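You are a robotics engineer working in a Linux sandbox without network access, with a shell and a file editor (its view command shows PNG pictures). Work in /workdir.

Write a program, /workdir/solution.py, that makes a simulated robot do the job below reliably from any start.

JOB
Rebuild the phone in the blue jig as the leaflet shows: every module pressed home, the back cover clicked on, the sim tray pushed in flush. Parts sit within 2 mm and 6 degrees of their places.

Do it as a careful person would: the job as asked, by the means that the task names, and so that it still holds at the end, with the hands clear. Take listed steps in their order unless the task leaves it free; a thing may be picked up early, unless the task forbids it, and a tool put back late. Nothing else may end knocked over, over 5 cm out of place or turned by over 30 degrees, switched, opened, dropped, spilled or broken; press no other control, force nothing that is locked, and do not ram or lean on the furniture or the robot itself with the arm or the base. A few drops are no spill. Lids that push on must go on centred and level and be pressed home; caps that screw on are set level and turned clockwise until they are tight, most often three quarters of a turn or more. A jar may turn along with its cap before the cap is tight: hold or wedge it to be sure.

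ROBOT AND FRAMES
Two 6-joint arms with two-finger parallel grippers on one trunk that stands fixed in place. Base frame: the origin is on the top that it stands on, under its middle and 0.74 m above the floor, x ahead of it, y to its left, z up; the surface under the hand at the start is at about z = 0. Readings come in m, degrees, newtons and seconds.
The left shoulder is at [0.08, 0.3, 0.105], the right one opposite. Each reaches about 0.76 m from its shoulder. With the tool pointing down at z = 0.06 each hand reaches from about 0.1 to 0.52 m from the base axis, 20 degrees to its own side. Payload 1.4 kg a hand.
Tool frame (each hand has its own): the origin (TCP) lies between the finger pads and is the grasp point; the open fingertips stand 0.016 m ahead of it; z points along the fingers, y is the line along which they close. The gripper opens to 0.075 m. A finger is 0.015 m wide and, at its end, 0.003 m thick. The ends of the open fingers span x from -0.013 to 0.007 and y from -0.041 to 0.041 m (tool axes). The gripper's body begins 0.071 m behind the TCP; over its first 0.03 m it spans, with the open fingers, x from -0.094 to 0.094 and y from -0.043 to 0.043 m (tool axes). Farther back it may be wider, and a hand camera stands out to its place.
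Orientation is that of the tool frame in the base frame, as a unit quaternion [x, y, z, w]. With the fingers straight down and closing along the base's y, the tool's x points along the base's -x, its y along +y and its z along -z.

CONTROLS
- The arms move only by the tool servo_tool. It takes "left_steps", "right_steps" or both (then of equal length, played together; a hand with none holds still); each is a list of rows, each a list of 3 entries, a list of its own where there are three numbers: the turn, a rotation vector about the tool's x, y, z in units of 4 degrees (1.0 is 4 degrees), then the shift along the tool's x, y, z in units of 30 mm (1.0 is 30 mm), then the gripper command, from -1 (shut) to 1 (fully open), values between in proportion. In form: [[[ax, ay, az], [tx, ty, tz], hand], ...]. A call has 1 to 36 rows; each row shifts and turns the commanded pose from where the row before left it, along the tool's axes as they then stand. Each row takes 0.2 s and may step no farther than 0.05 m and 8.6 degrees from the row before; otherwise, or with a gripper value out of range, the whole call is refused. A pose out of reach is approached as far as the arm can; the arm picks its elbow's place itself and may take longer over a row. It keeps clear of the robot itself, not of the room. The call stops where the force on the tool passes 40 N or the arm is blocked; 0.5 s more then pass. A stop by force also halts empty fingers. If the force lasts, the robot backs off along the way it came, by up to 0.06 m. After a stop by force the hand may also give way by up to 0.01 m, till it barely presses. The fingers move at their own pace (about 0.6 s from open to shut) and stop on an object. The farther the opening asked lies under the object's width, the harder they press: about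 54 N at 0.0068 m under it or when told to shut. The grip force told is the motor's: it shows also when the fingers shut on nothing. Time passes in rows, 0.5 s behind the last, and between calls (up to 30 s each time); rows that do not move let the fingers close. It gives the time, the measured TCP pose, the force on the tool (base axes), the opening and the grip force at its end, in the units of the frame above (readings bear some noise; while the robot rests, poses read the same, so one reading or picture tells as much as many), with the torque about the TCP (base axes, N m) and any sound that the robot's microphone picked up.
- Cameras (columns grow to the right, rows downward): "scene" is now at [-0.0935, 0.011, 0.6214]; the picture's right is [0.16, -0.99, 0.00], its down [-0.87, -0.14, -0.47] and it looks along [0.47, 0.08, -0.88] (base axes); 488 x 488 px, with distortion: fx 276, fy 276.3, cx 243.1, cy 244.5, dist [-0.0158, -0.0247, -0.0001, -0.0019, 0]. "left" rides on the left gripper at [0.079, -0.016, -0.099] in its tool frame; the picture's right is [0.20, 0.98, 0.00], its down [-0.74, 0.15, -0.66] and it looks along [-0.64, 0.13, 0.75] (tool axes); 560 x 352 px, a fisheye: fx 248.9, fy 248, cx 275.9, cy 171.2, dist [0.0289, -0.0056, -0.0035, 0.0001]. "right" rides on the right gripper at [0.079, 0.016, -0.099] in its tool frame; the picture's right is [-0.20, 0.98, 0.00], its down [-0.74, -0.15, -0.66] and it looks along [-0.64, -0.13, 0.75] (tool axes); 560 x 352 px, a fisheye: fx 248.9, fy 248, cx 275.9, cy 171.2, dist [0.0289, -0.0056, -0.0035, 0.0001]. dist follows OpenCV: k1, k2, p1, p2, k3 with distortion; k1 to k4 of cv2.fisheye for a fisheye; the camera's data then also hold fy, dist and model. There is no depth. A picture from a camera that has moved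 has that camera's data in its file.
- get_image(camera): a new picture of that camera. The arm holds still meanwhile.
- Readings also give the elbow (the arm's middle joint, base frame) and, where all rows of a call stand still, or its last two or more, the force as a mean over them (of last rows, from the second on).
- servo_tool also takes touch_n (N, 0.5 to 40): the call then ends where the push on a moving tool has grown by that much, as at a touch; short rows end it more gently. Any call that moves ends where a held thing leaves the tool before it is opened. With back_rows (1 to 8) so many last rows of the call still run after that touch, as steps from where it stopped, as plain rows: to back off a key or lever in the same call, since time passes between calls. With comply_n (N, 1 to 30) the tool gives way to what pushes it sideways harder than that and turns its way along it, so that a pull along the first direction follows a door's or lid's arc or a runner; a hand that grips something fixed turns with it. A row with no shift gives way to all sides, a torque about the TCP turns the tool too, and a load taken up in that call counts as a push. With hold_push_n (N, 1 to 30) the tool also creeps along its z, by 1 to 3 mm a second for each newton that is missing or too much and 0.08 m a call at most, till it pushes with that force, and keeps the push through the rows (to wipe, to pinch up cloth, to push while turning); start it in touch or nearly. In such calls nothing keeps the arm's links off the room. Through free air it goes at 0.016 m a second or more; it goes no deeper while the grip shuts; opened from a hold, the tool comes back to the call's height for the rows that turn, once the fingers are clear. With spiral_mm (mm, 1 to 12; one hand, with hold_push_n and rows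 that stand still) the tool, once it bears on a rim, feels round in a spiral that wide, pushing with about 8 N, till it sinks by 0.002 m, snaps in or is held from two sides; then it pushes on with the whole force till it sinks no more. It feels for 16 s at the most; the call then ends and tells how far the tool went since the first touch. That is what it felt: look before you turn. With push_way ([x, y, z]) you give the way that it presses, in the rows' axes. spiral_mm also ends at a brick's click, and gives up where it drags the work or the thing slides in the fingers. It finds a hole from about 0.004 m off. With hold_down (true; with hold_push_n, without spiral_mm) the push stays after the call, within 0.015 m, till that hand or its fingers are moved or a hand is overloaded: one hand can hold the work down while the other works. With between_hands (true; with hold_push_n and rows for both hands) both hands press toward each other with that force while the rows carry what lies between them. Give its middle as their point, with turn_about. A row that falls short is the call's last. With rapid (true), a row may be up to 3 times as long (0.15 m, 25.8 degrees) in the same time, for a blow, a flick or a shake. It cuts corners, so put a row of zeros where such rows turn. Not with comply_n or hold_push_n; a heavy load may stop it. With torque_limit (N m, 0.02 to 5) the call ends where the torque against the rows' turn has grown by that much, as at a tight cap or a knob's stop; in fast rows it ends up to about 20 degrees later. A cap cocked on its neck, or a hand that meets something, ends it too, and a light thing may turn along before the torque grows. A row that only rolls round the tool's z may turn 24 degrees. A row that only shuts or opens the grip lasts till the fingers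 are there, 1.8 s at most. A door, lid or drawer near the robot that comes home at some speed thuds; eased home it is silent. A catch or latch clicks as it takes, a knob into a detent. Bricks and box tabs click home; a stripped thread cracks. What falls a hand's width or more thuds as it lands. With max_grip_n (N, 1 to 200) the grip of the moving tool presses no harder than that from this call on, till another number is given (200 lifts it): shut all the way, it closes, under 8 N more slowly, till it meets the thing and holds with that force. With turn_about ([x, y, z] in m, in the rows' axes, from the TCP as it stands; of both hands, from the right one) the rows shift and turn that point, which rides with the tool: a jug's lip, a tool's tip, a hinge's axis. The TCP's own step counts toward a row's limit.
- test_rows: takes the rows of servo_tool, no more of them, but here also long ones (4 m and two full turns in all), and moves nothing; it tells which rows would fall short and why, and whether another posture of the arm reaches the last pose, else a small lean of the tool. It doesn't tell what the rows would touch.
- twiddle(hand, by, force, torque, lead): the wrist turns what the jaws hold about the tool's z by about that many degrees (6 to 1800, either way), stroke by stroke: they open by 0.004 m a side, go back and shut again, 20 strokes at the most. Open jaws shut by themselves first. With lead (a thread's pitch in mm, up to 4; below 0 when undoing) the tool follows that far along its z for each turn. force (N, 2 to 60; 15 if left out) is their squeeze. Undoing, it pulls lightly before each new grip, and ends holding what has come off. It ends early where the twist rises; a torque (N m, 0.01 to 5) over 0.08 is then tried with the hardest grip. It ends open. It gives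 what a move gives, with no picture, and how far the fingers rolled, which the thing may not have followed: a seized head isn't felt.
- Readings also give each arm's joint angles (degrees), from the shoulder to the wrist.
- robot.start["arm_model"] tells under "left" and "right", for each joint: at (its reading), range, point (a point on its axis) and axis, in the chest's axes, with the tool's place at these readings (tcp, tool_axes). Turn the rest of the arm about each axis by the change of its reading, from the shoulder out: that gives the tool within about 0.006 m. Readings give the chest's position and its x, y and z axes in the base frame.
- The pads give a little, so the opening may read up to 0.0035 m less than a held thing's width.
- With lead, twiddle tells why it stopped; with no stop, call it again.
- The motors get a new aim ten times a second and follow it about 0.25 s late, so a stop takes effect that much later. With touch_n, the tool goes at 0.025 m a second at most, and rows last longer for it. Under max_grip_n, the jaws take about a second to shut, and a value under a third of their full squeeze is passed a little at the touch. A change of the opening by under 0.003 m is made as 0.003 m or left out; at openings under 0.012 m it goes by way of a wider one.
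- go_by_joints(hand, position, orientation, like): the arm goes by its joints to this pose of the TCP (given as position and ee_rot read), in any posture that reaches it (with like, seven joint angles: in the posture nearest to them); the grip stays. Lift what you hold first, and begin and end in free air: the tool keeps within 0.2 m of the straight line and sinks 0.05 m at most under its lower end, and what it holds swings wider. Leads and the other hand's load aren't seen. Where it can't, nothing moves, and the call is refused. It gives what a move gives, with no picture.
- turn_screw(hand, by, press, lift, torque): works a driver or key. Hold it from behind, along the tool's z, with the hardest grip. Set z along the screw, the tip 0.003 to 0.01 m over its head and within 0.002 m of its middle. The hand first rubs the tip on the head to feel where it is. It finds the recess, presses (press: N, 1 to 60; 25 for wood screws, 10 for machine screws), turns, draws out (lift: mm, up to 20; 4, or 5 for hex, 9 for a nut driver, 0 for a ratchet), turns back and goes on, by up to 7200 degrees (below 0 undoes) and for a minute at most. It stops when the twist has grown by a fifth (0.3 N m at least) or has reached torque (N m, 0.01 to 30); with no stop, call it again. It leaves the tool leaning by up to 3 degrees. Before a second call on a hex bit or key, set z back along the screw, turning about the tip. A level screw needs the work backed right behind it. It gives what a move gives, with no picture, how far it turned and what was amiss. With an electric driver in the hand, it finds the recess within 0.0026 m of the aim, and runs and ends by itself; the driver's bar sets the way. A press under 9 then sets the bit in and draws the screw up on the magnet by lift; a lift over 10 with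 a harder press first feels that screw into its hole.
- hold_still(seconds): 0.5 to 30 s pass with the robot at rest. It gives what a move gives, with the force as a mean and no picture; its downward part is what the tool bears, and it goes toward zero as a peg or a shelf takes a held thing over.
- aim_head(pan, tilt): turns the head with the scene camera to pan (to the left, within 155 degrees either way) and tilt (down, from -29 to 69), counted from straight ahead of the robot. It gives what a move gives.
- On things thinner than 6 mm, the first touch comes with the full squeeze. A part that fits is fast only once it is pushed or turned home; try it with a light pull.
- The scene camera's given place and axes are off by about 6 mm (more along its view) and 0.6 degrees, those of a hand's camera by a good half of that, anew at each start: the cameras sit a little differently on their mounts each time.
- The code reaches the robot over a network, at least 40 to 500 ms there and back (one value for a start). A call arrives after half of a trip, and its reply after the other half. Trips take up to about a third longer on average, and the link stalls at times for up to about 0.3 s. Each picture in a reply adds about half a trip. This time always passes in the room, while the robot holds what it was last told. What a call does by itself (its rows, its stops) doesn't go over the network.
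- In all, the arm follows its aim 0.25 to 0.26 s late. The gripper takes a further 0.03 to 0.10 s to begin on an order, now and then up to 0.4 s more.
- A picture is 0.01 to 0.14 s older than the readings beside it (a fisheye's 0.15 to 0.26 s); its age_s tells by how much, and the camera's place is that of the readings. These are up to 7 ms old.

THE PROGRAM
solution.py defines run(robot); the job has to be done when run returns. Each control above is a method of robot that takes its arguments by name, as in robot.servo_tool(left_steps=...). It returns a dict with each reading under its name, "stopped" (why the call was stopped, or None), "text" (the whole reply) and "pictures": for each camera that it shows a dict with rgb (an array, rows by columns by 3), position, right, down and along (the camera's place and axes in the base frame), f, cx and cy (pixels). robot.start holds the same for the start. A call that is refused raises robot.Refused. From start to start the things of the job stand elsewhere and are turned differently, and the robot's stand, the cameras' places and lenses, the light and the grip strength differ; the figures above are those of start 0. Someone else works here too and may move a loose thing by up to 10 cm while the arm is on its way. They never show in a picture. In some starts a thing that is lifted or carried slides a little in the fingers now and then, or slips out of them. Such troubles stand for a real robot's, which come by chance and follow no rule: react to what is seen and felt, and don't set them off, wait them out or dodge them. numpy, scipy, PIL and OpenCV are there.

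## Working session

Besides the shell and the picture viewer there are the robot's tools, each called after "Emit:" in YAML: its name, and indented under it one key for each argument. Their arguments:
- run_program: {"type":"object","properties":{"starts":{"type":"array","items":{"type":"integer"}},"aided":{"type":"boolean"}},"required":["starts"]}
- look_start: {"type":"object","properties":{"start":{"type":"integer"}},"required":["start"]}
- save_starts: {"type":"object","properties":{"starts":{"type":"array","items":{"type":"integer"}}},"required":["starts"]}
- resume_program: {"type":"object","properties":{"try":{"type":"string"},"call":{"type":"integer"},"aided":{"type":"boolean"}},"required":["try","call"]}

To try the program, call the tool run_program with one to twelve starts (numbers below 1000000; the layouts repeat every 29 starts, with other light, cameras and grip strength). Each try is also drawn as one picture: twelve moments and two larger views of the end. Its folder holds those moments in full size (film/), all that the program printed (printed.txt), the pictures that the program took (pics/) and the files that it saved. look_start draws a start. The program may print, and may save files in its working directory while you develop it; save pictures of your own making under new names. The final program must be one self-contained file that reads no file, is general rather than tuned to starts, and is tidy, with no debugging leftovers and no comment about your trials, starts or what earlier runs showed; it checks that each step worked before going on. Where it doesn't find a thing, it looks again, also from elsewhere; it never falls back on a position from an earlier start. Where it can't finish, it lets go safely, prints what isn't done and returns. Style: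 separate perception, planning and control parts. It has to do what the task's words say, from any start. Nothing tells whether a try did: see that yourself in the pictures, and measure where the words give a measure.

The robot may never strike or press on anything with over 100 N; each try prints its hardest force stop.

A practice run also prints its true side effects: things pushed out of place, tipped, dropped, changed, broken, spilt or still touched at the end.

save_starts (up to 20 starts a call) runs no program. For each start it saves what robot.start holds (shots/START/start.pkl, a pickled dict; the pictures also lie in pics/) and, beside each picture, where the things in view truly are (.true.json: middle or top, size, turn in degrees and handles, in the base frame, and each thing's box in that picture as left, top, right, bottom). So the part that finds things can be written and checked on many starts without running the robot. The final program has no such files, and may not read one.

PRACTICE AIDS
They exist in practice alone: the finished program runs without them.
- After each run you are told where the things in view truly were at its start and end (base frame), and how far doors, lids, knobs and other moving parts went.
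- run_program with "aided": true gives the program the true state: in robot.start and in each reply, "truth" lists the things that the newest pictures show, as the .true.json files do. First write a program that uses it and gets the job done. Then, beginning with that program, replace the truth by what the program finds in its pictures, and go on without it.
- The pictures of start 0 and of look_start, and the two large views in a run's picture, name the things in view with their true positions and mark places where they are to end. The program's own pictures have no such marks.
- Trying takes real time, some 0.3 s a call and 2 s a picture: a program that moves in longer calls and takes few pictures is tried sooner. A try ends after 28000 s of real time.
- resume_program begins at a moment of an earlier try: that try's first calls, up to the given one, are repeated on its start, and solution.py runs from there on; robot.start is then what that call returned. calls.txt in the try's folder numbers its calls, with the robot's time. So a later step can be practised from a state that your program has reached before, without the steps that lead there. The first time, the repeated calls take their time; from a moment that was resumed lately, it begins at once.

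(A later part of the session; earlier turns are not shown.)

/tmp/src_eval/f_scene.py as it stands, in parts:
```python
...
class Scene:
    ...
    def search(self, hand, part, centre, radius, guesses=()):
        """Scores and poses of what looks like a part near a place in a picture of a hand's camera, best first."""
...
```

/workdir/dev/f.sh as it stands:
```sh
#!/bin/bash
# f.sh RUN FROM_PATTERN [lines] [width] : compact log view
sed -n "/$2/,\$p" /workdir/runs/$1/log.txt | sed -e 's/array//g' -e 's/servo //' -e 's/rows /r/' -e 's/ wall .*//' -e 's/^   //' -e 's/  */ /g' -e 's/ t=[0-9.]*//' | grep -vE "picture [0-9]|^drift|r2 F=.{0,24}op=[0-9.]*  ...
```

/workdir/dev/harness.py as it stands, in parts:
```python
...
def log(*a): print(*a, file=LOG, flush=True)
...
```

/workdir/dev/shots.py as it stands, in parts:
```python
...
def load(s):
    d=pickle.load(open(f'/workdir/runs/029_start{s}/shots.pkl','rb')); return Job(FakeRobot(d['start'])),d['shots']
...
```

Emit:
run_program:
  starts: [94,95,96,97]
  aided: true

```text
start 94: the program ran to its end; ended at 1820 s after 1155 calls; force stops 0; side effects: none; picture: runs/038_start94/film.png
truly, at the start (base frame, m): earpiece middle [0.383, 0.307, 0.017], turned -124.0 degrees; vibration motor middle [0.369, -0.035, 0.017], turned -86.0 degrees; phone battery middle [0.308, -0.013, 0.017], turned -86.0 degrees; loaded sim tray middle [0.32, 0.318, 0.015], turned -124.0 degrees; main board middle [0.314, 0.392, 0.016], turned -124.0 degrees; shield plate middle [0.273, 0.349, 0.015], turned -124.0 degrees; radio shield middle [0.362, 0.276, 0.015], turned -124.0 degrees; large camera middle [0.369, 0.362, 0.018], turned -124.0 degrees; small camera middle [0.404, 0.339, 0.018], turned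 -124.0 degrees; port board middle [0.313, -0.079, 0.016], turned -86.0 degrees; loudspeaker middle [0.372, -0.075, 0.017], turned -86.0 degrees; link strip middle [0.415, -0.026, 0.017], turned -86.0 degrees; back cover middle [0.443, 0.123, 0.004], turned 54.0 degrees; board rest middle [0.334, 0.342, 0.008], turned -124.0 degrees; open phone frame middle [0.318, 0.12, 0.026], turned -90.0 degrees; thumb nut middle [0.418, 0.49, 0.015], turned 90.0 degrees
truly, at the end (base frame, m): loaded sim tray middle [0.32, 0.318, 0.015], turned -124.0 degrees; back cover middle [0.318, 0.12, 0.031], turned -90.0 degrees; board rest middle [0.334, 0.342, 0.008], turned -124.0 degrees; socket clamp middle [0.272, 0.508, 0.016], turned -90.0 degrees; coin battery middle [0.332, 0.494, 0.016], turned -90.0 degrees; beeper middle [0.362, 0.494, 0.014], turned -90.0 degrees; open phone frame middle [0.318, 0.12, 0.026], turned -90.0 degrees; chip rest middle [0.308, 0.54, 0.01], turned -90.0 degrees; thumb nut middle [0.418, 0.49, 0.015], turned 90.0 degrees; flash drive middle [0.324, 0.558, 0.016], turned -90.0 degrees; hard disk middle [0.36, 0.57, 0.056], turned 0.0 degrees; processor middle [0.266, 0.58, 0.017], turned -90.0 degrees; thumb nut middle [0.478, 0.49, 0.015], turned 90.0 degrees; yellow cloth middle [0.274, -0.621, 0.003], its own corners [[0.094, -0.467, 0.003], [0.12, -0.788, 0.003], [0.443, -0.769, 0.003], [0.417, -0.447, 0.003]], 100% lying open; module rest middle [0.355, -0.034, 0.007], turned -86.0 degrees; phone leaflet middle [0.627, 0.12, 0.133], turned -90.0 degrees
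Trouble with the battery: the battery does not go home

start 95: the program ran to its end; ended at 1206 s after 843 calls; force stops 0; side effects: none; picture: runs/038_start95/film.png
truly, at the start (base frame, m): earpiece middle [0.276, 0.186, 0.017], turned -83.0 degrees; vibration motor middle [0.347, -0.177, 0.017], turned -94.0 degrees; phone battery middle [0.289, -0.147, 0.017], turned -94.0 degrees; loaded sim tray middle [0.222, 0.153, 0.015], turned -83.0 degrees; main board middle [0.168, 0.205, 0.016], turned -83.0 degrees; shield plate middle [0.165, 0.146, 0.015], turned -83.0 degrees; radio shield middle [0.281, 0.148, 0.015], turned -83.0 degrees; large camera middle [0.23, 0.218, 0.018], turned -83.0 degrees; small camera middle [0.272, 0.223, 0.018], turned -83.0 degrees; port board middle [0.285, -0.213, 0.016], turned -94.0 degrees; loudspeaker middle [0.344, -0.217, 0.017], turned -94.0 degrees; link strip middle [0.393, -0.175, 0.017], turned -94.0 degrees; back cover middle [0.126, -0.066, 0.004], turned 69.0 degrees; thumb nut middle [0.418, 0.39, 0.015], turned 90.0 degrees; beeper middle [0.362, 0.394, 0.014], turned -90.0 degrees; coin battery middle [0.332, 0.394, 0.016], turned -90.0 degrees
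truly, at the end (base frame, m): earpiece middle [0.301, 0.075, 0.028], turned -90.0 degrees; vibration motor middle [0.324, -0.024, 0.028], turned -74.0 degrees; phone battery middle [0.312, 0.007, 0.028], turned -90.0 degrees; loaded sim tray middle [0.222, 0.153, 0.015], turned -83.0 degrees; main board middle [0.318, 0.049, 0.029], turned -90.0 degrees; shield plate middle [0.308, 0.049, 0.031], turned -90.0 degrees; radio shield middle [0.333, 0.057, 0.031], turned -90.0 degrees; large camera middle [0.336, 0.075, 0.028], turned -90.0 degrees; small camera middle [0.32, 0.075, 0.028], turned -90.0 degrees; port board middle [0.318, -0.037, 0.027], turned -90.0 degrees; loudspeaker middle [0.304, -0.024, 0.028], turned -90.0 degrees; link strip middle [0.393, -0.175, 0.017], turned -94.0 degrees; back cover middle [0.126, -0.066, 0.004], turned 69.0 degrees; open phone frame middle [0.318, 0.02, 0.026], turned -90.0 degrees; socket clamp middle [0.272, 0.408, 0.016], turned -90.0 degrees; coin battery middle [0.332, 0.394, 0.016], turned -90.0 degrees
Trouble with the battery: row 1 steps farther than a row can; nothing moved
Trouble with the battery: row 1 steps farther than a row can; nothing moved
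Trouble with the battery: row 1 steps farther than a row can; nothing moved
Trouble with the battery: row 1 steps farther than a row can; nothing moved
Trouble with the battery: row 1 steps farther than a row can; nothing moved
Trouble with the battery: row 1 steps farther than a row can; nothing moved
Trouble with the battery: row 1 steps farther than a row can; nothing moved
Trouble with the battery: row 1 steps farther than a row can; nothing moved
STOPPED the battery is still not in after 8 attempts
Trouble in taking the hands away: row 1 steps farther than a row can; nothing moved
Trouble in taking the hands away: row 1 steps farther than a row can; nothing moved
Trouble in taking the hands away: row 1 steps farther than a row can; nothing moved

start 96: the program ran to its end; ended at 2746 s after 1385 calls; force stops 0; side effects: none; picture: runs/038_start96/film.png
truly, at the start (base frame, m): earpiece middle [0.351, 0.277, 0.017], turned -99.0 degrees; vibration motor middle [0.416, -0.094, 0.017], turned -81.0 degrees; phone battery middle [0.353, -0.078, 0.017], turned -81.0 degrees; loaded sim tray middle [0.29, 0.26, 0.015], turned -99.0 degrees; main board middle [0.252, 0.324, 0.016], turned -99.0 degrees; shield plate middle [0.234, 0.269, 0.015], turned -99.0 degrees; radio shield middle [0.346, 0.24, 0.015], turned -99.0 degrees; large camera middle [0.315, 0.321, 0.018], turned -99.0 degrees; small camera middle [0.357, 0.315, 0.018], turned -99.0 degrees; port board middle [0.364, -0.143, 0.016], turned -81.0 degrees; loudspeaker middle [0.422, -0.134, 0.017], turned -81.0 degrees; link strip middle [0.461, -0.081, 0.017], turned -81.0 degrees; back cover middle [0.443, 0.152, 0.004], turned 4.0 degrees; board rest middle [0.292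, 0.288, 0.008], turned -99.0 degrees; thumb nut middle [0.418, 0.44, 0.015], turned 90.0 degrees; beeper middle [0.362, 0.444, 0.014], turned -90.0 degrees
truly, at the end (base frame, m): earpiece middle [0.301, 0.125, 0.028], turned -89.0 degrees; vibration motor middle [0.324, 0.026, 0.028], turned -103.0 degrees; phone battery middle [0.312, 0.058, 0.028], turned -90.0 degrees; loaded sim tray middle [0.29, 0.26, 0.015], turned -99.0 degrees; main board middle [0.318, 0.099, 0.029], turned -91.0 degrees; shield plate middle [0.308, 0.099, 0.031], turned -90.0 degrees; radio shield middle [0.333, 0.107, 0.031], turned -90.0 degrees; large camera middle [0.336, 0.125, 0.028], turned -89.0 degrees; small camera middle [0.32, 0.125, 0.028], turned -90.0 degrees; port board middle [0.318, 0.013, 0.027], turned -90.0 degrees; loudspeaker middle [0.304, 0.026, 0.028], turned -90.0 degrees; link strip middle [0.461, -0.081, 0.017], turned -81.0 degrees; back cover middle [0.443, 0.152, 0.004], turned 4.0 degrees; board rest middle [0.292, 0.288, 0.008], turned -99.0 degrees; socket clamp middle [0.272, 0.458, 0.016], turned -90.0 degrees; coin battery middle [0.332, 0.444, 0.016], turned -90.0 degrees
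Trouble with the earpiece: the earpiece has landed beside its seat
Trouble with the battery: the battery does not go home
Trouble with the battery: the battery does not go home
Trouble with the battery: the battery is nowhere to be seen
Trouble with the battery: the battery is nowhere to be seen
Trouble with the battery: the battery is nowhere to be seen
Trouble with the battery: no hand can take the battery where it lies
Trouble with the battery: the battery is nowhere to be seen
Trouble with the battery: the battery is nowhere to be seen
STOPPED the battery is still not in after 8 attempts

start 97: the program ran to its end; ended at 1642 s after 1254 calls; force stops 0; side effects: none; picture: runs/038_start97/film.png
truly, at the start (base frame, m): earpiece middle [0.389, 0.171, 0.017], turned -103.0 degrees; vibration motor middle [0.287, -0.19, 0.017], turned -115.0 degrees; phone battery middle [0.244, -0.141, 0.017], turned -115.0 degrees; loaded sim tray middle [0.327, 0.159, 0.015], turned -103.0 degrees; main board middle [0.294, 0.226, 0.016], turned -103.0 degrees; shield plate middle [0.271, 0.172, 0.015], turned -103.0 degrees; radio shield middle [0.38, 0.134, 0.015], turned -103.0 degrees; large camera middle [0.357, 0.217, 0.018], turned -103.0 degrees; small camera middle [0.398, 0.208, 0.018], turned -103.0 degrees; port board middle [0.216, -0.201, 0.016], turned -115.0 degrees; loudspeaker middle [0.269, -0.226, 0.017], turned -115.0 degrees; link strip middle [0.331, -0.204, 0.017], turned -115.0 degrees; back cover middle [0.424, -0.008, 0.004], turned 87.0 degrees; thumb nut middle [0.418, 0.39, 0.015], turned 90.0 degrees; beeper middle [0.362, 0.394, 0.014], turned -90.0 degrees; coin battery middle [0.332, 0.394, 0.016], turned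 -90.0 degrees
truly, at the end (base frame, m): loaded sim tray middle [0.327, 0.159, 0.015], turned -103.0 degrees; back cover middle [0.318, 0.02, 0.031], turned -90.0 degrees; socket clamp middle [0.272, 0.408, 0.016], turned -90.0 degrees; chip rest middle [0.308, 0.44, 0.01], turned -90.0 degrees; processor middle [0.266, 0.48, 0.017], turned -90.0 degrees; flash drive middle [0.324, 0.458, 0.016], turned -90.0 degrees; hard disk middle [0.36, 0.47, 0.056], turned 0.0 degrees; module rest middle [0.275, -0.182, 0.007], turned -115.0 degrees; board rest middle [0.331, 0.186, 0.008], turned -103.0 degrees; thumb nut middle [0.478, 0.39, 0.015], turned 90.0 degrees; open phone frame middle [0.318, 0.02, 0.026], turned -90.0 degrees; computer test frame middle [0.333, 0.68, 0.025], turned -90.0 degrees; yellow cloth middle [0.274, -0.721, 0.003], its own corners [[0.094, -0.567, 0.003], [0.12, -0.888, 0.003], [0.443, -0.869, 0.003], [0.417, -0.547, 0.003]], 100% lying open
```

```bash
cd /workdir; cat > dev/t80.py <<'EOF'
import sys,re,glob
for d in sorted(glob.glob('/workdir/runs/'+sys.argv[1]+'*')):
    print('---',d[-3:]); line=''
    for l in open(d+'/log.txt'):
        l=re.sub(r' +',' ',l.replace('array','').strip())
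        t=re.search(r'\(\(\[[^]]*, ?(\d+)\.\]\), (-?[\d.]+), (\d+),',l); t=t and 't'+t.group(3)
        if l.startswith('OFFSET'): print(line); line=l.split()[1][:5]
        elif l.startswith('LANDED'): line+=' land %s'%t
        elif l.startswith('HOME'): m=re.search(r' (\d) (None|\[[^]]*\])',l); line+=' H%s%s%s'%(m.group(1),m.group(2),t)
        elif l.startswith('TROUBLE'): line+=' !'+l[8:50]
        elif 'ease_in' in l: line+=' EASE'
        elif 'take_out' in l: line+=' OUT'
    print(line)
EOF
python dev/t80.py 038 | cut -c1-420
```

```text
--- t94

port land t0 H3[-0.07 -0.52 -0. ]t0
main land t0 H3[ 0.05 -0.06 -0.39]t0
radio land t0 H3[ 0.1 -0.35 0.3 ]t0
shiel land t0 H3[-0.32 -0.86 2.63]t0
earpi land t16 H3[-0.22 -0.05 0.66]t14 EASE H3[-0.28 -0.06 -0.07]t0
small land t0 H3[0.14 0.02 0.03]t0
large land t0 H3[ 0.03 -0.04 0.65]t0
louds land t0 H3[-0.05 0.02 0.03]t0
vibra land t13 H3[ 0.02 -0.89 0.83]t12 EASE H3[-0.23 -0.4 -0.02]t0 OUT
vibra land t0 H3[-0.28 0.39 -0.04]t0 OUT
vibra land t0 H3[-0.43 -0.47 0.07]t0 OUT
vibra land t0 H3[-0.26 -0.2 0.12]t0 OUT
vibra land t0 H3[-0.41 -0.22 0.02]t0
batte land t0 H3[-0.1 0.28 -0.26]t0 OUT H3[-0.01 0.46 -0.82]t0 EASE H3[ 0.38 0.32 -1.39]t0 EASE H3[ 0.25 0.39 -1.06]t0 OUT !battery the battery does not go home H3[-0.19 0.29 -0.14]t0 OUT H3[-0.32 0.34 0.17]t0
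link land t0 H3[ 0.19 -0.27 0.1 ]t0
back land t0 H3[ 0.49 0.74 -0.89]t0
--- t95

port land t0 H3[ 0.01 -0.39 -0.16]t0
main land t0 H3[-0. -0.04 -0.26]t0
radio land t0 H3[ 0. -0.19 0.4 ]t0
shiel land t0 H3[ 0.04 -0.44 1.64]t0
earpi land t0 H3[-0.11 0.08 -0.05]t0
small land t0 H3[ 0.12 -0.02 0.1 ]t0
large land t0 H3[-0.1 -0.07 0.68]t0
louds land t0 H3[-0.05 0. 0.21]t0
vibra land t12 H3[-0.9 -0.34 0.66]t13 EASE H3[-0.03 0.16 -0.38]t0 OUT
vibra land t0 H3[ 0.09 0.05 -0.16]t0 OUT
vibra land t13 H3[-0.85 0.24 0.82]t13 EASE H3[-0.5 0.51 0.01]t0 OUT
vibra land t0 H3[-0.16 -0.15 -0.37]t0 OUT
vibra land t0 H3[-0.35 -0.64 -0.01]t0
batte land t7 !battery row 1 steps farther than a row can !battery row 1 steps farther than a row can !battery row 1 steps farther than a row can !battery row 1 steps farther than a row can !battery row 1 steps farther than a row can !battery row 1 steps farther than a row can !battery row 1 steps farther than a row can !battery row 1 steps farther than a row can
--- t96

port land t0 H3[-0.04 -0.45 -0.38]t0
main land t0 H3[ 0.02 -0.12 -0.23]t0
radio land t0 H3[ 0.2 -0.46 0.43]t0
shiel land t0 H3[-0.02 -0.11 0.58]t0
earpi land t8 !earpiece the earpiece has landed beside it H3[1.83 0.05 0.86]t8 EASE H3[-0.31 0.03 -0.04]t0
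small land t0 H3[0.13 0. 0.09]t0
large land t0 H3[-0.05 -0.08 0.77]t0
louds land t0 H3[-0.09 -0.03 0.1 ]t0
vibra land t0 H3[-0.45 0.54 -0.19]t0 OUT
vibra land t0 H3[-0.22 -0.57 -0.24]t0 OUT
vibra land t0 H3[ 0.25 0.03 -0.34]t0 OUT
vibra land t0 H3[-0.23 -0.05 -0.18]t0 OUT
vibra land t0 H3[ 0.17 -0.47 -0.04]t0
batte land t0 H3[ 0.14 -0.05 -1.35]t0 EASE H3[ 0.59 -0.02 -1.22]t0 EASE H3[ 0.54 -0.31 -0.7 ]t0 OUT !battery the battery does not go home H3[ 0.57 0.22 -1.24]t0 EASE H3[ 0.51 0.31 -1.19]t0 EASE H3[ 0.49 0.25 -1.62]t0 OUT !battery the battery does not go home !battery the battery is nowhere to be seen !battery the battery is nowhere to be seen !battery the battery is nowhere to be seen !battery no hand can take the ba
--- t97

port land t0 H3[ 0.04 -0.36 -0.49]t0
main land t0 H3[-0.05 -0.21 -0.2 ]t0
radio land t0 H3[ 0.12 -0.26 0.41]t0
shiel land t0 H3[-0.05 -0.12 0.53]t0
earpi land t7 H3[-0.69 -0.09 0.93]t7 EASE H3[-0.5 -0.06 1.03]t7 EASE H3[-0.27 -0.18 0.01]t0
small land t0 H3[ 0.14 -0.05 0. ]t0
large land t0 H3[-0.11 0.01 0.49]t0
louds land t0 H3[-0.05 -0.11 -0.33]t0
vibra land t0 H3[ 0.03 -0.16 -0.17]t0 OUT
vibra land t0 H3[ 0.23 -0.03 -0.27]t0 OUT !the fingers missed the vibration motor H3[-0.06 0.18 -0.19]t0 OUT
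vibra land t12 H3[0.66 0.34 0.07]t0 OUT
vibra land t16 H3[-0.08 -0.73 0.12]t0
batte land t0 H3[ 0.23 -0.24 -0.49]t0 OUT
batte land t3 H3[ 0.38 -0.98 0.63]t3 EASE H3[ 0.24 0.23 -0.27]t0 OUT !the left hand did not get through: stopped H3[ 0.08 0.25 -0.85]t0 EASE H3[ 0.13 0.34 -0.59]t0 EASE H3[ 0.21 0.25 -0.24]t0
link land t0 H3[ 0.06 -0.08 0.27]t0
back land t0 H3[-0.29 0.05 -0.66]t0
```

```bash
cd /workdir && n=$(grep -n TROUBLE runs/038_start95/log.txt | head -1 | cut -d: -f1); sed -n "$((n-22)),$((n+4))p" runs/038_start95/log.txt | sed -e 's/array//g' -e 's/  */ /g' | cut -c1-220
```

```text
release [-0.16 -0.38 0.25]
 #819 servo right rows 1 t=1185.1 F=[-0.2, 0.3, -0.3] op=46.9 gf=0.1 
 #820 servo right rows 4 t=1186.7 F=[0.7, 0.4, -0.8] op=46.9 gf=0.0 
 #821 picture 191 right
L191 jig m0.84 s0.9 jump [-0.3 -0.2 0.1] tip [ -6.8 -11.9 43.7] | m0.86 e0.64 px2304 rel [-1.4 0.3 2.6 0.1 8.1 0.3] TRUE [311. 8. 30.] 0 tilt 7
LANDED battery (([311., 8., 30.]), 0.0, 7, ([24., 36.]))
== @821 press battery right yaw 90 pitch 0 cost 1.8 wall 1538
== @821 bear_on battery right yaw 90 pitch 0 cost 1.8 wall 1538
 #822 servo right rows 2 t=1189.0 F=[-2.7, -3.7, -0.9] op=32.0 gf=0.0 
 #823 servo right rows 1 t=1189.9 F=[-0.5, -1.2, -0.9] op=17.0 gf=0.1 
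 #824 servo right rows 2 t=1191.1 F=[0.9, 0.6, 1.2] op=0.0 gf=12.6 
 #825 servo right rows 2 t=1192.3 F=[-0.2, -0.7, -0.3] op=0.0 gf=12.0 
 #826 servo right rows 2 t=1193.5 F=[-1.8, -2.4, -1.1] op=0.0 gf=13.0 
 #827 servo right rows 2 t=1194.7 F=[-1.6, -2.1, -0.4] op=0.0 gf=12.8 
 #828 picture 192 right
L192 jig m0.82 s1.1 jump [ 0.6 -0.3 0.1] tip [ -4.8 -12.4 35.6]
 #829 servo right rows 4 t=1197.1 F=[0.8, 1.1, 3.1] op=0.0 gf=13.5 
touch [1.46 0.07 2.19]
 #830 servo right rows 3 t=1198.5 F=[1.2, 0.9, 10.4] op=0.0 gf=12.3 
 #831 servo right rows 3 t=1199.9 F=[1.1, 1.9, 20.1] op=0.0 gf=12.9 
 #832 servo right rows 5 t=1202.2 F=[3.0, 5.2, 1.2] op=0.0 gf=0.0 
after [12.58 14.28 41.85] False
TROUBLE battery row 1 steps farther than a row can; nothing moved
== @832 recover battery wall 1553
== @832 survey wall 1553
TROUBLE battery row 1 steps farther than a row can; nothing moved
== @832 recover battery wall 1553
```

```bash
cd /workdir && python - <<'EOF'
import pickle,numpy as np
np.set_printoptions(suppress=True,precision=3,linewidth=200)
r=pickle.load(open('runs/038_start95/rec.pkl','rb'))['rec']
print(len(r))
for i in range(828,min(len(r),834)):
    n,k,rep=r[i]; print(i+1,n,{a:(np.array([x[0]+x[1]+[x[2]] for x in b]) if a.endswith('steps') else b) for a,b in k.items()}); print('   ',[l for l in rep['text'].split('\n') if not l.startswith(('left','chest','head'))], rep.get('stopped'))
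    print('   ',[(t['name'],t['centre'],t['tilt']) for t in rep.get('truth',[]) if 'battery' in t['name'] or 'phone frame' in t['name']])
EOF
tail -5 runs/038_start95/calls.txt | cut -c1-300
```

```text
832
829 servo_tool {'right_steps': array([[-0.018, -0.007, -0.035, -0.004,  0.049,  0.093, -1.   ],
       [-0.009, -0.016, -0.026, -0.01 ,  0.034,  0.07 , -1.   ],
       [-0.008, -0.013, -0.019, -0.006,  0.028,  0.072, -1.   ],
       [ 0.   , -0.   , -0.   ,  0.   ,  0.   ,  0.   , -1.   ]])}
    ['clock: 1197.1', 'right_position: [0.3013, 0.0266, 0.054]', 'right_ee_rot: [-0.688, 0.724, 0.003, 0.057]', 'right_force: [0.8, 1.1, 3.1]', 'right_torque: [-0.06, 0.07, 0.0]', 'right_opening: 0.0', 'right_grip_force: 13.5', 'right_joint angles: [57.1, 33.4, 0.0, 76.9, 63.2, 91.2, -30.0]', 'right_elbow: [0.15, -0.161, 0.325]', "right joints allow a turn about the tool's z of: [150.0, -90.0]"] None
    [('phone battery', [0.311, 0.008, 0.03], 7), ('open phone frame', [0.318, 0.02, 0.026], 0), ('coin battery', [0.332, 0.394, 0.016], 0)]
830 servo_tool {'right_steps': array([[-0.315,  0.45 , -0.002,  0.185,  0.136,  0.405, -1.   ],
       [-0.315,  0.45 , -0.   ,  0.184,  0.134,  0.403, -1.   ],
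       [ 0.   , -0.   , -0.   ,  0.   , -0.   , -0.   , -1.   ]])}
    ['clock: 1198.5', 'right_position: [0.3013, 0.0258, 0.0519]', 'right_ee_rot: [-0.688, 0.724, 0.002, 0.056]', 'right_force: [1.2, 0.9, 10.4]', 'right_torque: [-0.04, 0.08, -0.04]', 'right_opening: 0.0', 'right_grip_force: 12.3', 'right_joint angles: [57.1, 33.6, 0.0, 77.2, 62.9, 91.2, -30.1]', 'right_elbow: [0.15, -0.161, 0.325]', "right joints allow a turn about the tool's z of: [150.0, -90.0]"] None
    [('phone battery', [0.311, 0.008, 0.03], 7), ('open phone frame', [0.318, 0.02, 0.026], 0), ('coin battery', [0.332, 0.394, 0.016], 0)]
831 servo_tool {'right_steps': array([[-0.314,  0.451,  0.002,  0.184,  0.132,  0.401, -1.   ],
       [-0.314,  0.451,  0.003,  0.183,  0.13 ,  0.398, -1.   ],
       [ 0.   , -0.   , -0.   ,  0.   ,  0.   , -0.   , -1.   ]])}
    ['clock: 1199.9', 'right_position: [0.3006, 0.0259, 0.0496]', 'right_ee_rot: [-0.689, 0.723, 0.001, 0.055]', 'right_force: [1.1, 1.9, 20.1]', 'right_torque: [-0.08, 0.09, -0.03]', 'right_opening: 0.0', 'right_grip_force: 12.9', 'right_joint angles: [57.3, 33.7, 0.0, 77.5, 62.7, 91.4, -30.1]', 'right_elbow: [0.1501, -0.1603, 0.3249]', "right joints allow a turn about the tool's z of: [150.0, -90.0]"] None
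    [('phone battery', [0.311, 0.008, 0.03], 7), ('open phone frame', [0.318, 0.02, 0.026], 0), ('coin battery', [0.332, 0.394, 0.016], 0)]
832 servo_tool {'right_steps': array([[ 0.314, -0.451, -0.003, -0.171, -0.121, -0.407, -1.   ],
       [ 0.314, -0.451, -0.002, -0.171, -0.123, -0.409, -1.   ],
       [ 0.315, -0.45 ,  0.   , -0.171, -0.125, -0.411, -1.   ],
       [ 0.315, -0.45 ,  0.002, -0.172, -0.127, -0.414, -1.   ],
       [ 0.   , -0.   , -0.   ,  0.   ,  0.   ,  0.   , -1.   ]])}
    ['clock: 1202.2', 'right_position: [0.3106, 0.039, 0.0965]', 'right_ee_rot: [-0.685, 0.717, 0.01, 0.125]', 'right_force: [3.0, 5.2, 1.2]', 'right_torque: [-0.01, -0.02, -0.01]', 'right_opening: 0.0', 'right_grip_force: 0.0', 'right_joint angles: [57.4, 28.6, 0.0, 75.0, 62.2, 92.3, -30.2]', 'right_elbow: [0.1389, -0.1771, 0.3368]', "right joints allow a turn about the tool's z of: [150.0, -90.0]"] None
    [('phone battery', [0.312, 0.007, 0.028], 0), ('open phone frame', [0.318, 0.02, 0.026], 0), ('coin battery', [0.332, 0.394, 0.016], 0)]
828 1195.0 s get_image
829 1197.1 s servo_tool
830 1198.5 s servo_tool
831 1199.9 s servo_tool
832 1202.2 s servo_tool
```

```bash
cd /workdir && python - <<'EOF'
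import glob,re,collections
c=collections.defaultdict(list)
for f in sorted(glob.glob('/workdir/runs/03[1-8]*/log.txt')):
    t=open(f).read()
    for m in re.finditer(r'== @(\d+) (press|bear_on) (\w+ ?\w*)[^\n]*\n(.*?)(?===|\Z)',t,re.S):
        a=re.findall(r't=([\d.]+)[^\n]*\n[^\n]*t=([\d.]+) F=[^\n]*gf=([\d.]+)[^\n]*\nafter \[([^\]]*)\]',m.group(4))
        for t0,t1,gf,v in a:
            z=float(v.split()[2]); c[m.group(3)[:6]].append((float(gf),round(float(t1)-float(t0),1)))
            if z>3 or float(gf)<5: print(f[14:-8],m.group(1),m.group(3),t0,t1,gf,v)
for k,v in c.items(): print(k,len(v),'gf<20:',sum(a<20 for a,b in v),'dur',min(b for a,b in v),max(b for a,b in v))
EOF
grep -n "gf=1[0-4]\.[0-9] *$" runs/036_start88/log.txt | grep "op=0.0" | head -5; dev/f.sh 036_start88 "press battery" 14
```

```text
031_start58 153 radio shield 236.0 237.8 0.0 -1.43 -0.6   0.78
031_start60 82 main board 106.2 107.9 0.0 -0.33 -0.07 -0.62
031_start60 114 radio shield 140.4 142.2 3.2 -1.3  -1.58  0.21
031_start60 231 small camera 275.6 277.2 1.4 -0.63 -1.25 -0.67
031_start60 457 link strip 534.6 536.2 0.1  0.26  0.06 -0.09
031_start66 63 main board 87.8 89.3 0.0 -0.83 -0.8  -0.39
031_start66 99 radio shield 120.2 121.8 2.9 -0.65 -1.15  0.13
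031_start66 202 small camera 233.9 235.4 0.0 -0.78 -0.18 -0.2 
031_start66 364 battery right 444.0 445.6 0.1 -0.7  -0.52  0.25
031_start66 464 link strip 550.4 552.0 0.1  0.34 -0.92 -0.07
031_start69 63 main board 87.2 88.8 0.1 -0.28 -0.55 -0.6 
031_start69 420 link strip 469.9 471.4 0.0 0.97 0.21 0.58
031_start70 76 main board 115.1 116.8 0.2 -1.84 -0.38 -0.43
031_start70 235 small camera 307.6 309.3 0.2 -0.77  0.51 -0.88
031_start70 278 large camera 359.7 361.5 0.0 -1.48 -0.47 -0.34
031_start70 448 link strip 580.6 582.3 0.1  1.8  -1.22  0.35
031_start73 65 main board 102.0 103.7 0.3 -1.33 -0.66 -1.04
031_start73 98 radio shield 139.2 140.9 3.6 -0.14 -0.82 -0.34
031_start73 129 shield plate 179.9 181.6 2.8 -1.25 -1.25 -0.78
031_start73 204 small camera 271.0 272.7 0.0 -0.13  0.41 -0.4 
031_start74 101 radio shield 116.1 117.7 1.5 -0.07  0.14  0.56
031_start74 160 shield plate 173.9 175.5 0.0 0.1  0.21 0.43
031_start74 192 earpiece left 212.7 214.3 4.1 -0.28 -0.84  0.13
031_start74 367 loudspeaker right 392.7 394.2 2.8 -0.58  0.75 -0.79
031_start74 449 link strip 486.9 488.5 0.1 -0.43 -0.05  0.04
031_start75 98 main board 119.9 121.5 0.0  0.03  0.46 -0.63
031_start75 130 radio shield 156.2 157.8 0.1 -0.52 -0.06 -0.07
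031_start75 172 shield plate 198.5 200.1 0.1 -1.11 -0.61 -0.55
031_start75 256 small camera 290.3 291.9 0.1  0.69 -0.87 -0.88
031_start75 381 loudspeaker right 428.3 429.9 0.1 -1.09  1.86  0.41
031_start75 419 battery left 488.5 490.1 0.1  0.86  1.15 -0.52
031_start76 89 radio shield 112.1 113.6 2.4 -1.24 -0.86 -0.21
031_start76 371 link strip 421.7 423.3 0.1  0.78 -0.12  0.19
031_start77 70 main board 98.7 100.4 0.1 -1.23 -1.44  0.44
031_start77 104 radio shield 136.6 138.4 0.1  1.38 -0.65  1.36
031_start77 246 small camera 338.3 340.1 0.0 -0.38 -0.75  0.22
031_start91 64 main board 101.2 103.1 0.0 -1.45 -0.43 -0.35
031_start91 98 radio shield 143.3 145.1 3.6 -0.85 -1.45  0.24
031_start91 230 large camera 319.3 321.1 1.1  0.35 -0.14  0.08
032_start3 123 loudspeaker right 153.9 155.6 2.2  0.57 -0.31  0.21
032_start3 216 back cover 268.0 269.6 0.0  0.6   0.82 -0.65
033_start11 28 loudspeaker right 45.1 46.7 2.6 -2.22  1.25 -0.93
035_start48 738 small camera 1833.6 1835.2 0.3 -0.57 -0.26  0.71
035_start48 932 large camera 2185.2 2186.7 0.1 -1.69  0.57 -0.14
035_start48 1137 link strip 2436.5 2438.1 0.1  1.05 -2.48 -0.3 
035_start63 90 radio shield 132.9 134.6 0.1 -0.46  0.07  0.65
035_start63 132 shield plate 176.8 178.5 0.0  0.43 -0.37  0.34
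035_start63 177 earpiece left 237.3 239.0 3.4 -1.09 -1.15 -0.22
035_start63 388 loudspeaker right 612.3 614.0 0.1 -0.44  0.05 -0.25
035_start63 521 link strip 783.1 784.8 0.1  0.18  0.08 -0.08
036_start103 111 radio shield 133.0 134.7 0.1  0.71 -0.9   0.61
036_start103 151 shield plate 174.1 175.8 0.4 0.65 0.76 0.69
036_start103 437 link strip 512.2 513.9 0.1  0.32 -0.33 -0.34
036_start103 496 back cover 587.3 588.9 0.0 -0.13  0.55 -0.38
036_start104 99 radio shield 117.0 118.6 0.1 -0.09 -1.85 -0.  
036_start104 132 shield plate 153.4 155.0 0.0 -0.08 -0.41 -0.01
036_start104 207 small camera 229.6 231.1 0.1 -0.17 -0.3  -0.67
036_start104 339 battery left 382.7 384.2 0.0  1.17  0.48 -0.26
036_start87 60 main board 86.4 88.0 0.0 -0.39 -0.29  0.07
036_start87 95 radio shield 124.3 125.9 0.1 -0.6  -0.7   0.02
036_start87 131 shield plate 163.9 165.6 0.0 -0.84 -0.78  0.17
036_start87 215 small camera 263.7 265.3 0.1 -0.54 -0.41 -0.23
036_start88 103 radio shield 136.3 137.9 0.1 -0.27 -1.18  0.04
036_start88 219 small camera 269.1 270.7 0.1 -1.04 -0.76 -0.73
036_start88 429 link strip 516.5 518.1 0.1  0.93 -0.11  0.08
036_start89 112 radio shield 129.6 131.2 3.9 -1.07 -0.25  0.67
036_start89 151 shield plate 173.6 175.2 4.9  0.26 -0.88  0.1 
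036_start89 231 small camera 259.9 261.5 0.1 -0.11 -0.52 -0.53
036_start90 71 main board 116.5 118.4 0.1 -0.08 -0.1  -0.95
036_start90 102 radio shield 157.6 159.5 3.9  0.21  0.72 -0.27
036_start90 140 shield plate 210.1 211.9 0.1 -1.57 -0.36 -0.13
036_start90 213 small camera 312.0 313.9 0.0 -0.86 -1.43 -0.7 
036_start90 260 large camera 372.1 374.1 0.1 -1.36 -1.31 -0.13
036_start92 26 port board 45.0 46.6 4.4 -1.12  0.92  0.44
036_start92 94 radio shield 121.3 123.0 0.1  0.49 -0.48  0.6 
036_start92 200 small camera 239.9 241.5 0.0 -0.74  0.37  0.14
036_start94 73 main board 112.3 114.0 0.1 -0.59 -0.22 -0.4 
036_start94 283 loudspeaker right 376.5 378.3 1.8 -0.16  1.38  0.96
036_start94 354 vibration motor 541.4 543.1 0.1 -1.63 -1.49  1.66
036_start94 354 vibration motor 552.0 553.7 0.0 -1.63 -1.32  1.85
036_start94 354 vibration motor 562.5 564.3 0.0 -1.24 -0.96  1.67
036_start95 83 main board 126.0 127.8 0.0  0.22 -0.37 -0.57
036_start95 120 radio shield 169.0 170.8 4.0 -0.73 -0.5  -0.05
036_start95 236 small camera 322.7 324.5 0.1  0.47 -0.34 -0.29
036_start96 87 main board 134.2 135.9 0.0 -0.46 -0.87 -0.17
036_start96 120 radio shield 173.6 175.3 2.9 -0.31  0.48  0.4 
036_start96 228 small camera 300.8 302.5 3.7  0.55 -0.32  0.01
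036_start97 122 radio shield 160.4 162.1 0.6 -1.06  0.8  -0.03
037_start88 460 vibration motor 681.1 682.8 0.1 -2.48  2.3  -3.82
037_start90 352 vibration motor 630.0 631.9 0.1 -1.93  1.71 -0.78
037_start93 455 vibration motor 704.7 706.3 0.0 -0.82 -0.03 -0.54
038_start94 135 radio shield 226.0 227.8 4.3  0.13 -0.9   0.29
038_start94 224 earpiece left 348.4 350.1 0.1 -0.86 -0.9   0.34
038_start94 338 small camera 504.6 506.4 0.0 -0.06 -0.53  0.63
038_start94 496 vibration motor 743.6 745.4 0.0 -0.97  1.83  0.02
038_start94 507 vibration motor 755.5 757.2 0.1  0.13  0.23 -0.02
038_start94 516 vibration motor 766.2 767.9 0.1 -0.29  0.04 -0.02
038_start94 524 vibration motor 777.9 779.6 0.0 -0.17 -0.65  0.07
038_start94 533 vibration motor 789.7 791.5 0.0 -0.36 -1.26 -0.19
038_start94 806 battery left 1192.5 1194.2 0.0  0.52  0.3  -0.11
038_start94 830 battery left 1243.8 1245.6 0.3  0.75  0.92 -0.34
038_start94 858 battery left 1287.7 1289.5 0.1 -0.78  1.08 -0.22
038_start94 868 battery left 1302.8 1304.5 0.1  0.03  0.92 -0.36
038_start94 880 battery left 1316.2 1317.9 0.0 -0.43 -0.34 -0.51
038_start94 890 battery left 1328.4 1330.1 0.0  0.15 -0.6  -0.07
038_start94 899 battery left 1341.2 1342.9 0.1 -0.41  0.3  -0.31
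038_start94 919 battery left 1385.6 1387.3 0.1  0.66  1.02 -0.35
038_start94 934 battery left 1397.7 1399.4 0.0  0.69 -0.23 -0.35
038_start94 943 battery left 1411.0 1412.8 0.1 -0.3  -0.87 -0.61
038_start94 953 battery left 1423.2 1424.9 0.1 -0.28  0.57 -0.29
038_start94 962 battery left 1434.8 1436.5 0.0  0.55  0.15 -0.21
038_start94 1024 battery left 1636.3 1638.0 0.1 -0.18 -0.48 -0.23
038_start94 1044 battery left 1671.4 1673.1 0.1  0.56  1.04 -0.06
038_start94 1088 link strip 1722.7 1724.4 0.1 -0.13  0.    0.45
038_start95 189 shield plate 303.0 304.8 4.8  0.5  -0.53 -0.27
038_start95 243 earpiece left 391.1 392.9 2.6 -1.05 -1.88 -0.3 
038_start95 479 vibration motor 739.9 741.7 25.0 -0.06  0.86  4.36
038_start95 603 vibration motor 907.1 909.0 0.2  1.55  0.1  -0.09
038_start95 623 vibration motor 936.1 937.9 0.0 -0.56  1.35  0.44
038_start95 633 vibration motor 948.4 950.2 0.4 -0.21 -1.25  1.16
038_start95 642 vibration motor 959.3 961.1 0.3 -1.29  0.19 -0.44
038_start95 650 vibration motor 972.7 974.5 0.1  0.17  0.93 -0.  
038_start95 660 vibration motor 988.4 990.2 0.1 -0.94  0.89 -0.46
038_start95 764 vibration motor 1121.6 1123.4 0.1 -1.87 -0.05 -0.22
038_start95 821 battery right 1199.9 1202.2 0.0 12.58 14.28 41.85
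038_start96 164 shield plate 239.8 241.5 0.1 0.29 0.34 0.73
038_start96 218 earpiece left 345.8 347.5 0.1 -0.72 -0.28  1.82
038_start96 648 vibration motor 910.2 911.9 0.2 -1.32 -1.37  0.33
038_start96 771 battery right 1109.2 1110.8 0.0 -0.6  -0.23  0.62
038_start96 784 battery right 1121.8 1123.5 0.1  1.54 -0.73  0.11
038_start96 794 battery right 1135.1 1136.8 0.1  2.13 -0.76  0.33
038_start96 805 battery right 1148.8 1150.5 0.4  0.66 -0.2   0.23
038_start96 816 battery right 1159.9 1161.6 0.1 -0.16  0.19  0.16
038_start96 958 battery left 1510.5 1512.2 0.0  0.72 -0.05 -0.07
038_start96 1047 battery left 1664.0 1665.7 0.0  1.06  0.36 -0.27
038_start96 1057 battery left 1675.4 1677.1 0.1  0.65 -0.26  0.11
038_start96 1066 battery left 1689.1 1690.9 0.0  0.61 -0.45 -0.27
038_start96 1077 battery left 1700.8 1702.6 0.2  0.25 -0.36  0.06
038_start96 1086 battery left 1710.8 1712.5 0.3  1.19 -0.62 -0.1 
038_start97 105 main board 133.7 135.3 0.0  0.12 -0.38 -0.45
038_start97 283 earpiece left 367.4 369.0 0.0 -1.08  0.97  0.85
038_start97 297 earpiece left 377.7 379.3 0.0  0.15 -0.03  1.53
038_start97 306 earpiece left 389.2 390.8 0.1  0.35 -0.63  1.03
038_start97 316 earpiece left 402.7 404.3 0.2 -0.79 -1.61 -0.06
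038_start97 328 earpiece left 412.1 413.8 0.1 -1.02 -0.73  1.5 
038_start97 346 earpiece left 451.4 453.0 0.0 -0.58 -1.11  0.11
038_start97 357 earpiece left 462.9 464.6 0.1  0.88  0.2  -0.13
038_start97 367 earpiece left 476.4 478.1 0.1  0.32 -0.79 -0.16
038_start97 379 earpiece left 486.9 488.5 0.0 -1.49 -1.45  0.02
038_start97 388 earpiece left 498.3 499.9 0.1 -0.26 -0.6  -0.46
038_start97 433 small camera 559.0 560.6 0.0 -0.26 -0.5   0.22
038_start97 488 large camera 624.5 626.1 0.0 -0.39 -0.87  0.22
038_start97 672 vibration motor 848.2 849.8 0.1 -1.15  1.29 -0.25
038_start97 825 battery right 1023.3 1025.1 0.2 -0.07 -1.08  0.45
038_start97 892 battery left 1130.2 1131.8 0.1 0.63 1.78 1.82
038_start97 904 battery left 1142.0 1143.6 0.1 -0.65  0.33  0.7 
038_start97 914 battery left 1154.7 1156.3 0.0 -2.02  1.07 -1.14
038_start97 925 battery left 1166.2 1167.8 0.2 -0.74  0.24 -0.65
038_start97 935 battery left 1177.3 1179.0 0.1 -0.02 -0.08 -0.34
038_start97 990 battery left 1293.2 1294.8 0.0  0.64  0.66 -0.13
038_start97 1018 battery left 1332.9 1334.5 0.5 -0.14  0.81  0.13
038_start97 1030 battery left 1347.7 1349.3 0.1 -0.04  0.57 -0.04
038_start97 1043 battery left 1360.4 1362.0 0.1 -0.51 -0.95 -0.5 
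038_start97 1054 battery left 1371.6 1373.2 0.5 -1.79  0.12 -1.1 
038_start97 1064 battery left 1389.5 1391.1 0.5 -0.24  0.6  -0.23
038_start97 1091 battery left 1427.4 1429.0 0.0 1.6  0.91 0.68
038_start97 1102 battery left 1441.0 1442.7 0.0  1.6   0.89 -0.31
038_start97 1114 battery left 1451.9 1453.5 0.0  0.12 -0.37 -0.25
038_start97 1123 battery left 1463.6 1465.2 0.4 -0.47  0.2  -0.22
038_start97 1134 battery left 1472.7 1474.3 0.0 -0.12  0.81 -0.1 
038_start97 1178 link strip 1538.0 1539.6 0.0  1.11 -0.7   0.13
port b 39 gf<20: 6 dur 1.5 2.0
main b 32 gf<20: 14 dur 1.5 1.9
radio  29 gf<20: 27 dur 1.5 1.9
shield 28 gf<20: 26 dur 1.6 1.8
earpie 58 gf<20: 44 dur 1.6 2.0
small  28 gf<20: 17 dur 1.5 1.9
large  31 gf<20: 8 dur 1.5 2.0
vibrat 104 gf<20: 24 dur 1.5 2.0
loudsp 42 gf<20: 8 dur 1.5 1.9
batter 89 gf<20: 68 dur 1.5 2.3
link s 26 gf<20: 12 dur 1.5 2.0
back c 35 gf<20: 5 dur 1.5 1.8
299:   #172 servo left rows 2  t=204.2 F=[0.1, 0.3, 0.9] op=0.0 gf=10.7 
303:   #175 servo left rows 4  t=207.4 F=[0.4, -2.0, 2.3] op=0.0 gf=10.3 
305:   #176 servo left rows 18  t=211.7 F=[-0.6, 0.3, 7.5] op=0.0 gf=10.7 
306:   #177 servo left rows 5  t=213.3 F=[0.3, -0.2, 2.2] op=0.0 gf=11.0 
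308:   #179 servo left rows 3  t=215.9 F=[-0.3, 0.5, 19.2] op=0.0 gf=10.6 
== @385 press battery right yaw 90 pitch 0 cost 4.8
#387 right r1 F=[5.0, 6.3, 0.8] op=17.0 gf=0.0 
L93 jig m0.88 s1.0 jump [-0.1 -0.4 0. ] tip [ -5.3 -12.7 35.8]
#390 right r4 F=[1.6, 0.7, 0.2] op=0.0 gf=10.6 
touch [ 0.08 -0.49 0.19]
#391 right r18 F=[2.9, 4.3, 7.0] op=0.0 gf=10.4 
#392 right r5 F=[0.1, 0.4, 1.2] op=0.0 gf=10.4 
#393 right r3 F=[-0.5, 0.4, 8.8] op=0.0 gf=10.5 
#394 right r3 F=[-0.1, 2.5, 19.1] op=0.0 gf=9.8 
#395 right r5 F=[1.0, 0.7, 1.6] op=0.0 gf=10.9 
after [-0.92 0.57 -0. ] False
#396 right r3 F=[1.4, 1.7, -0.1] op=0.0 gf=10.1 
#397 right r1 F=[-0.2, 0.0, -0.1] op=54.8 gf=0.1 
L94 jig m0.86 s0.7 jump [ 0.3 -0.1 0. ] tip [ -7.5 -13.2 46. ] | m0.90 e0.66 px2011 rel [-0.5 -0.6 0.8 0.3 3.6 1.9] TRUE [312. 8. 28.] 0 tilt 0
```

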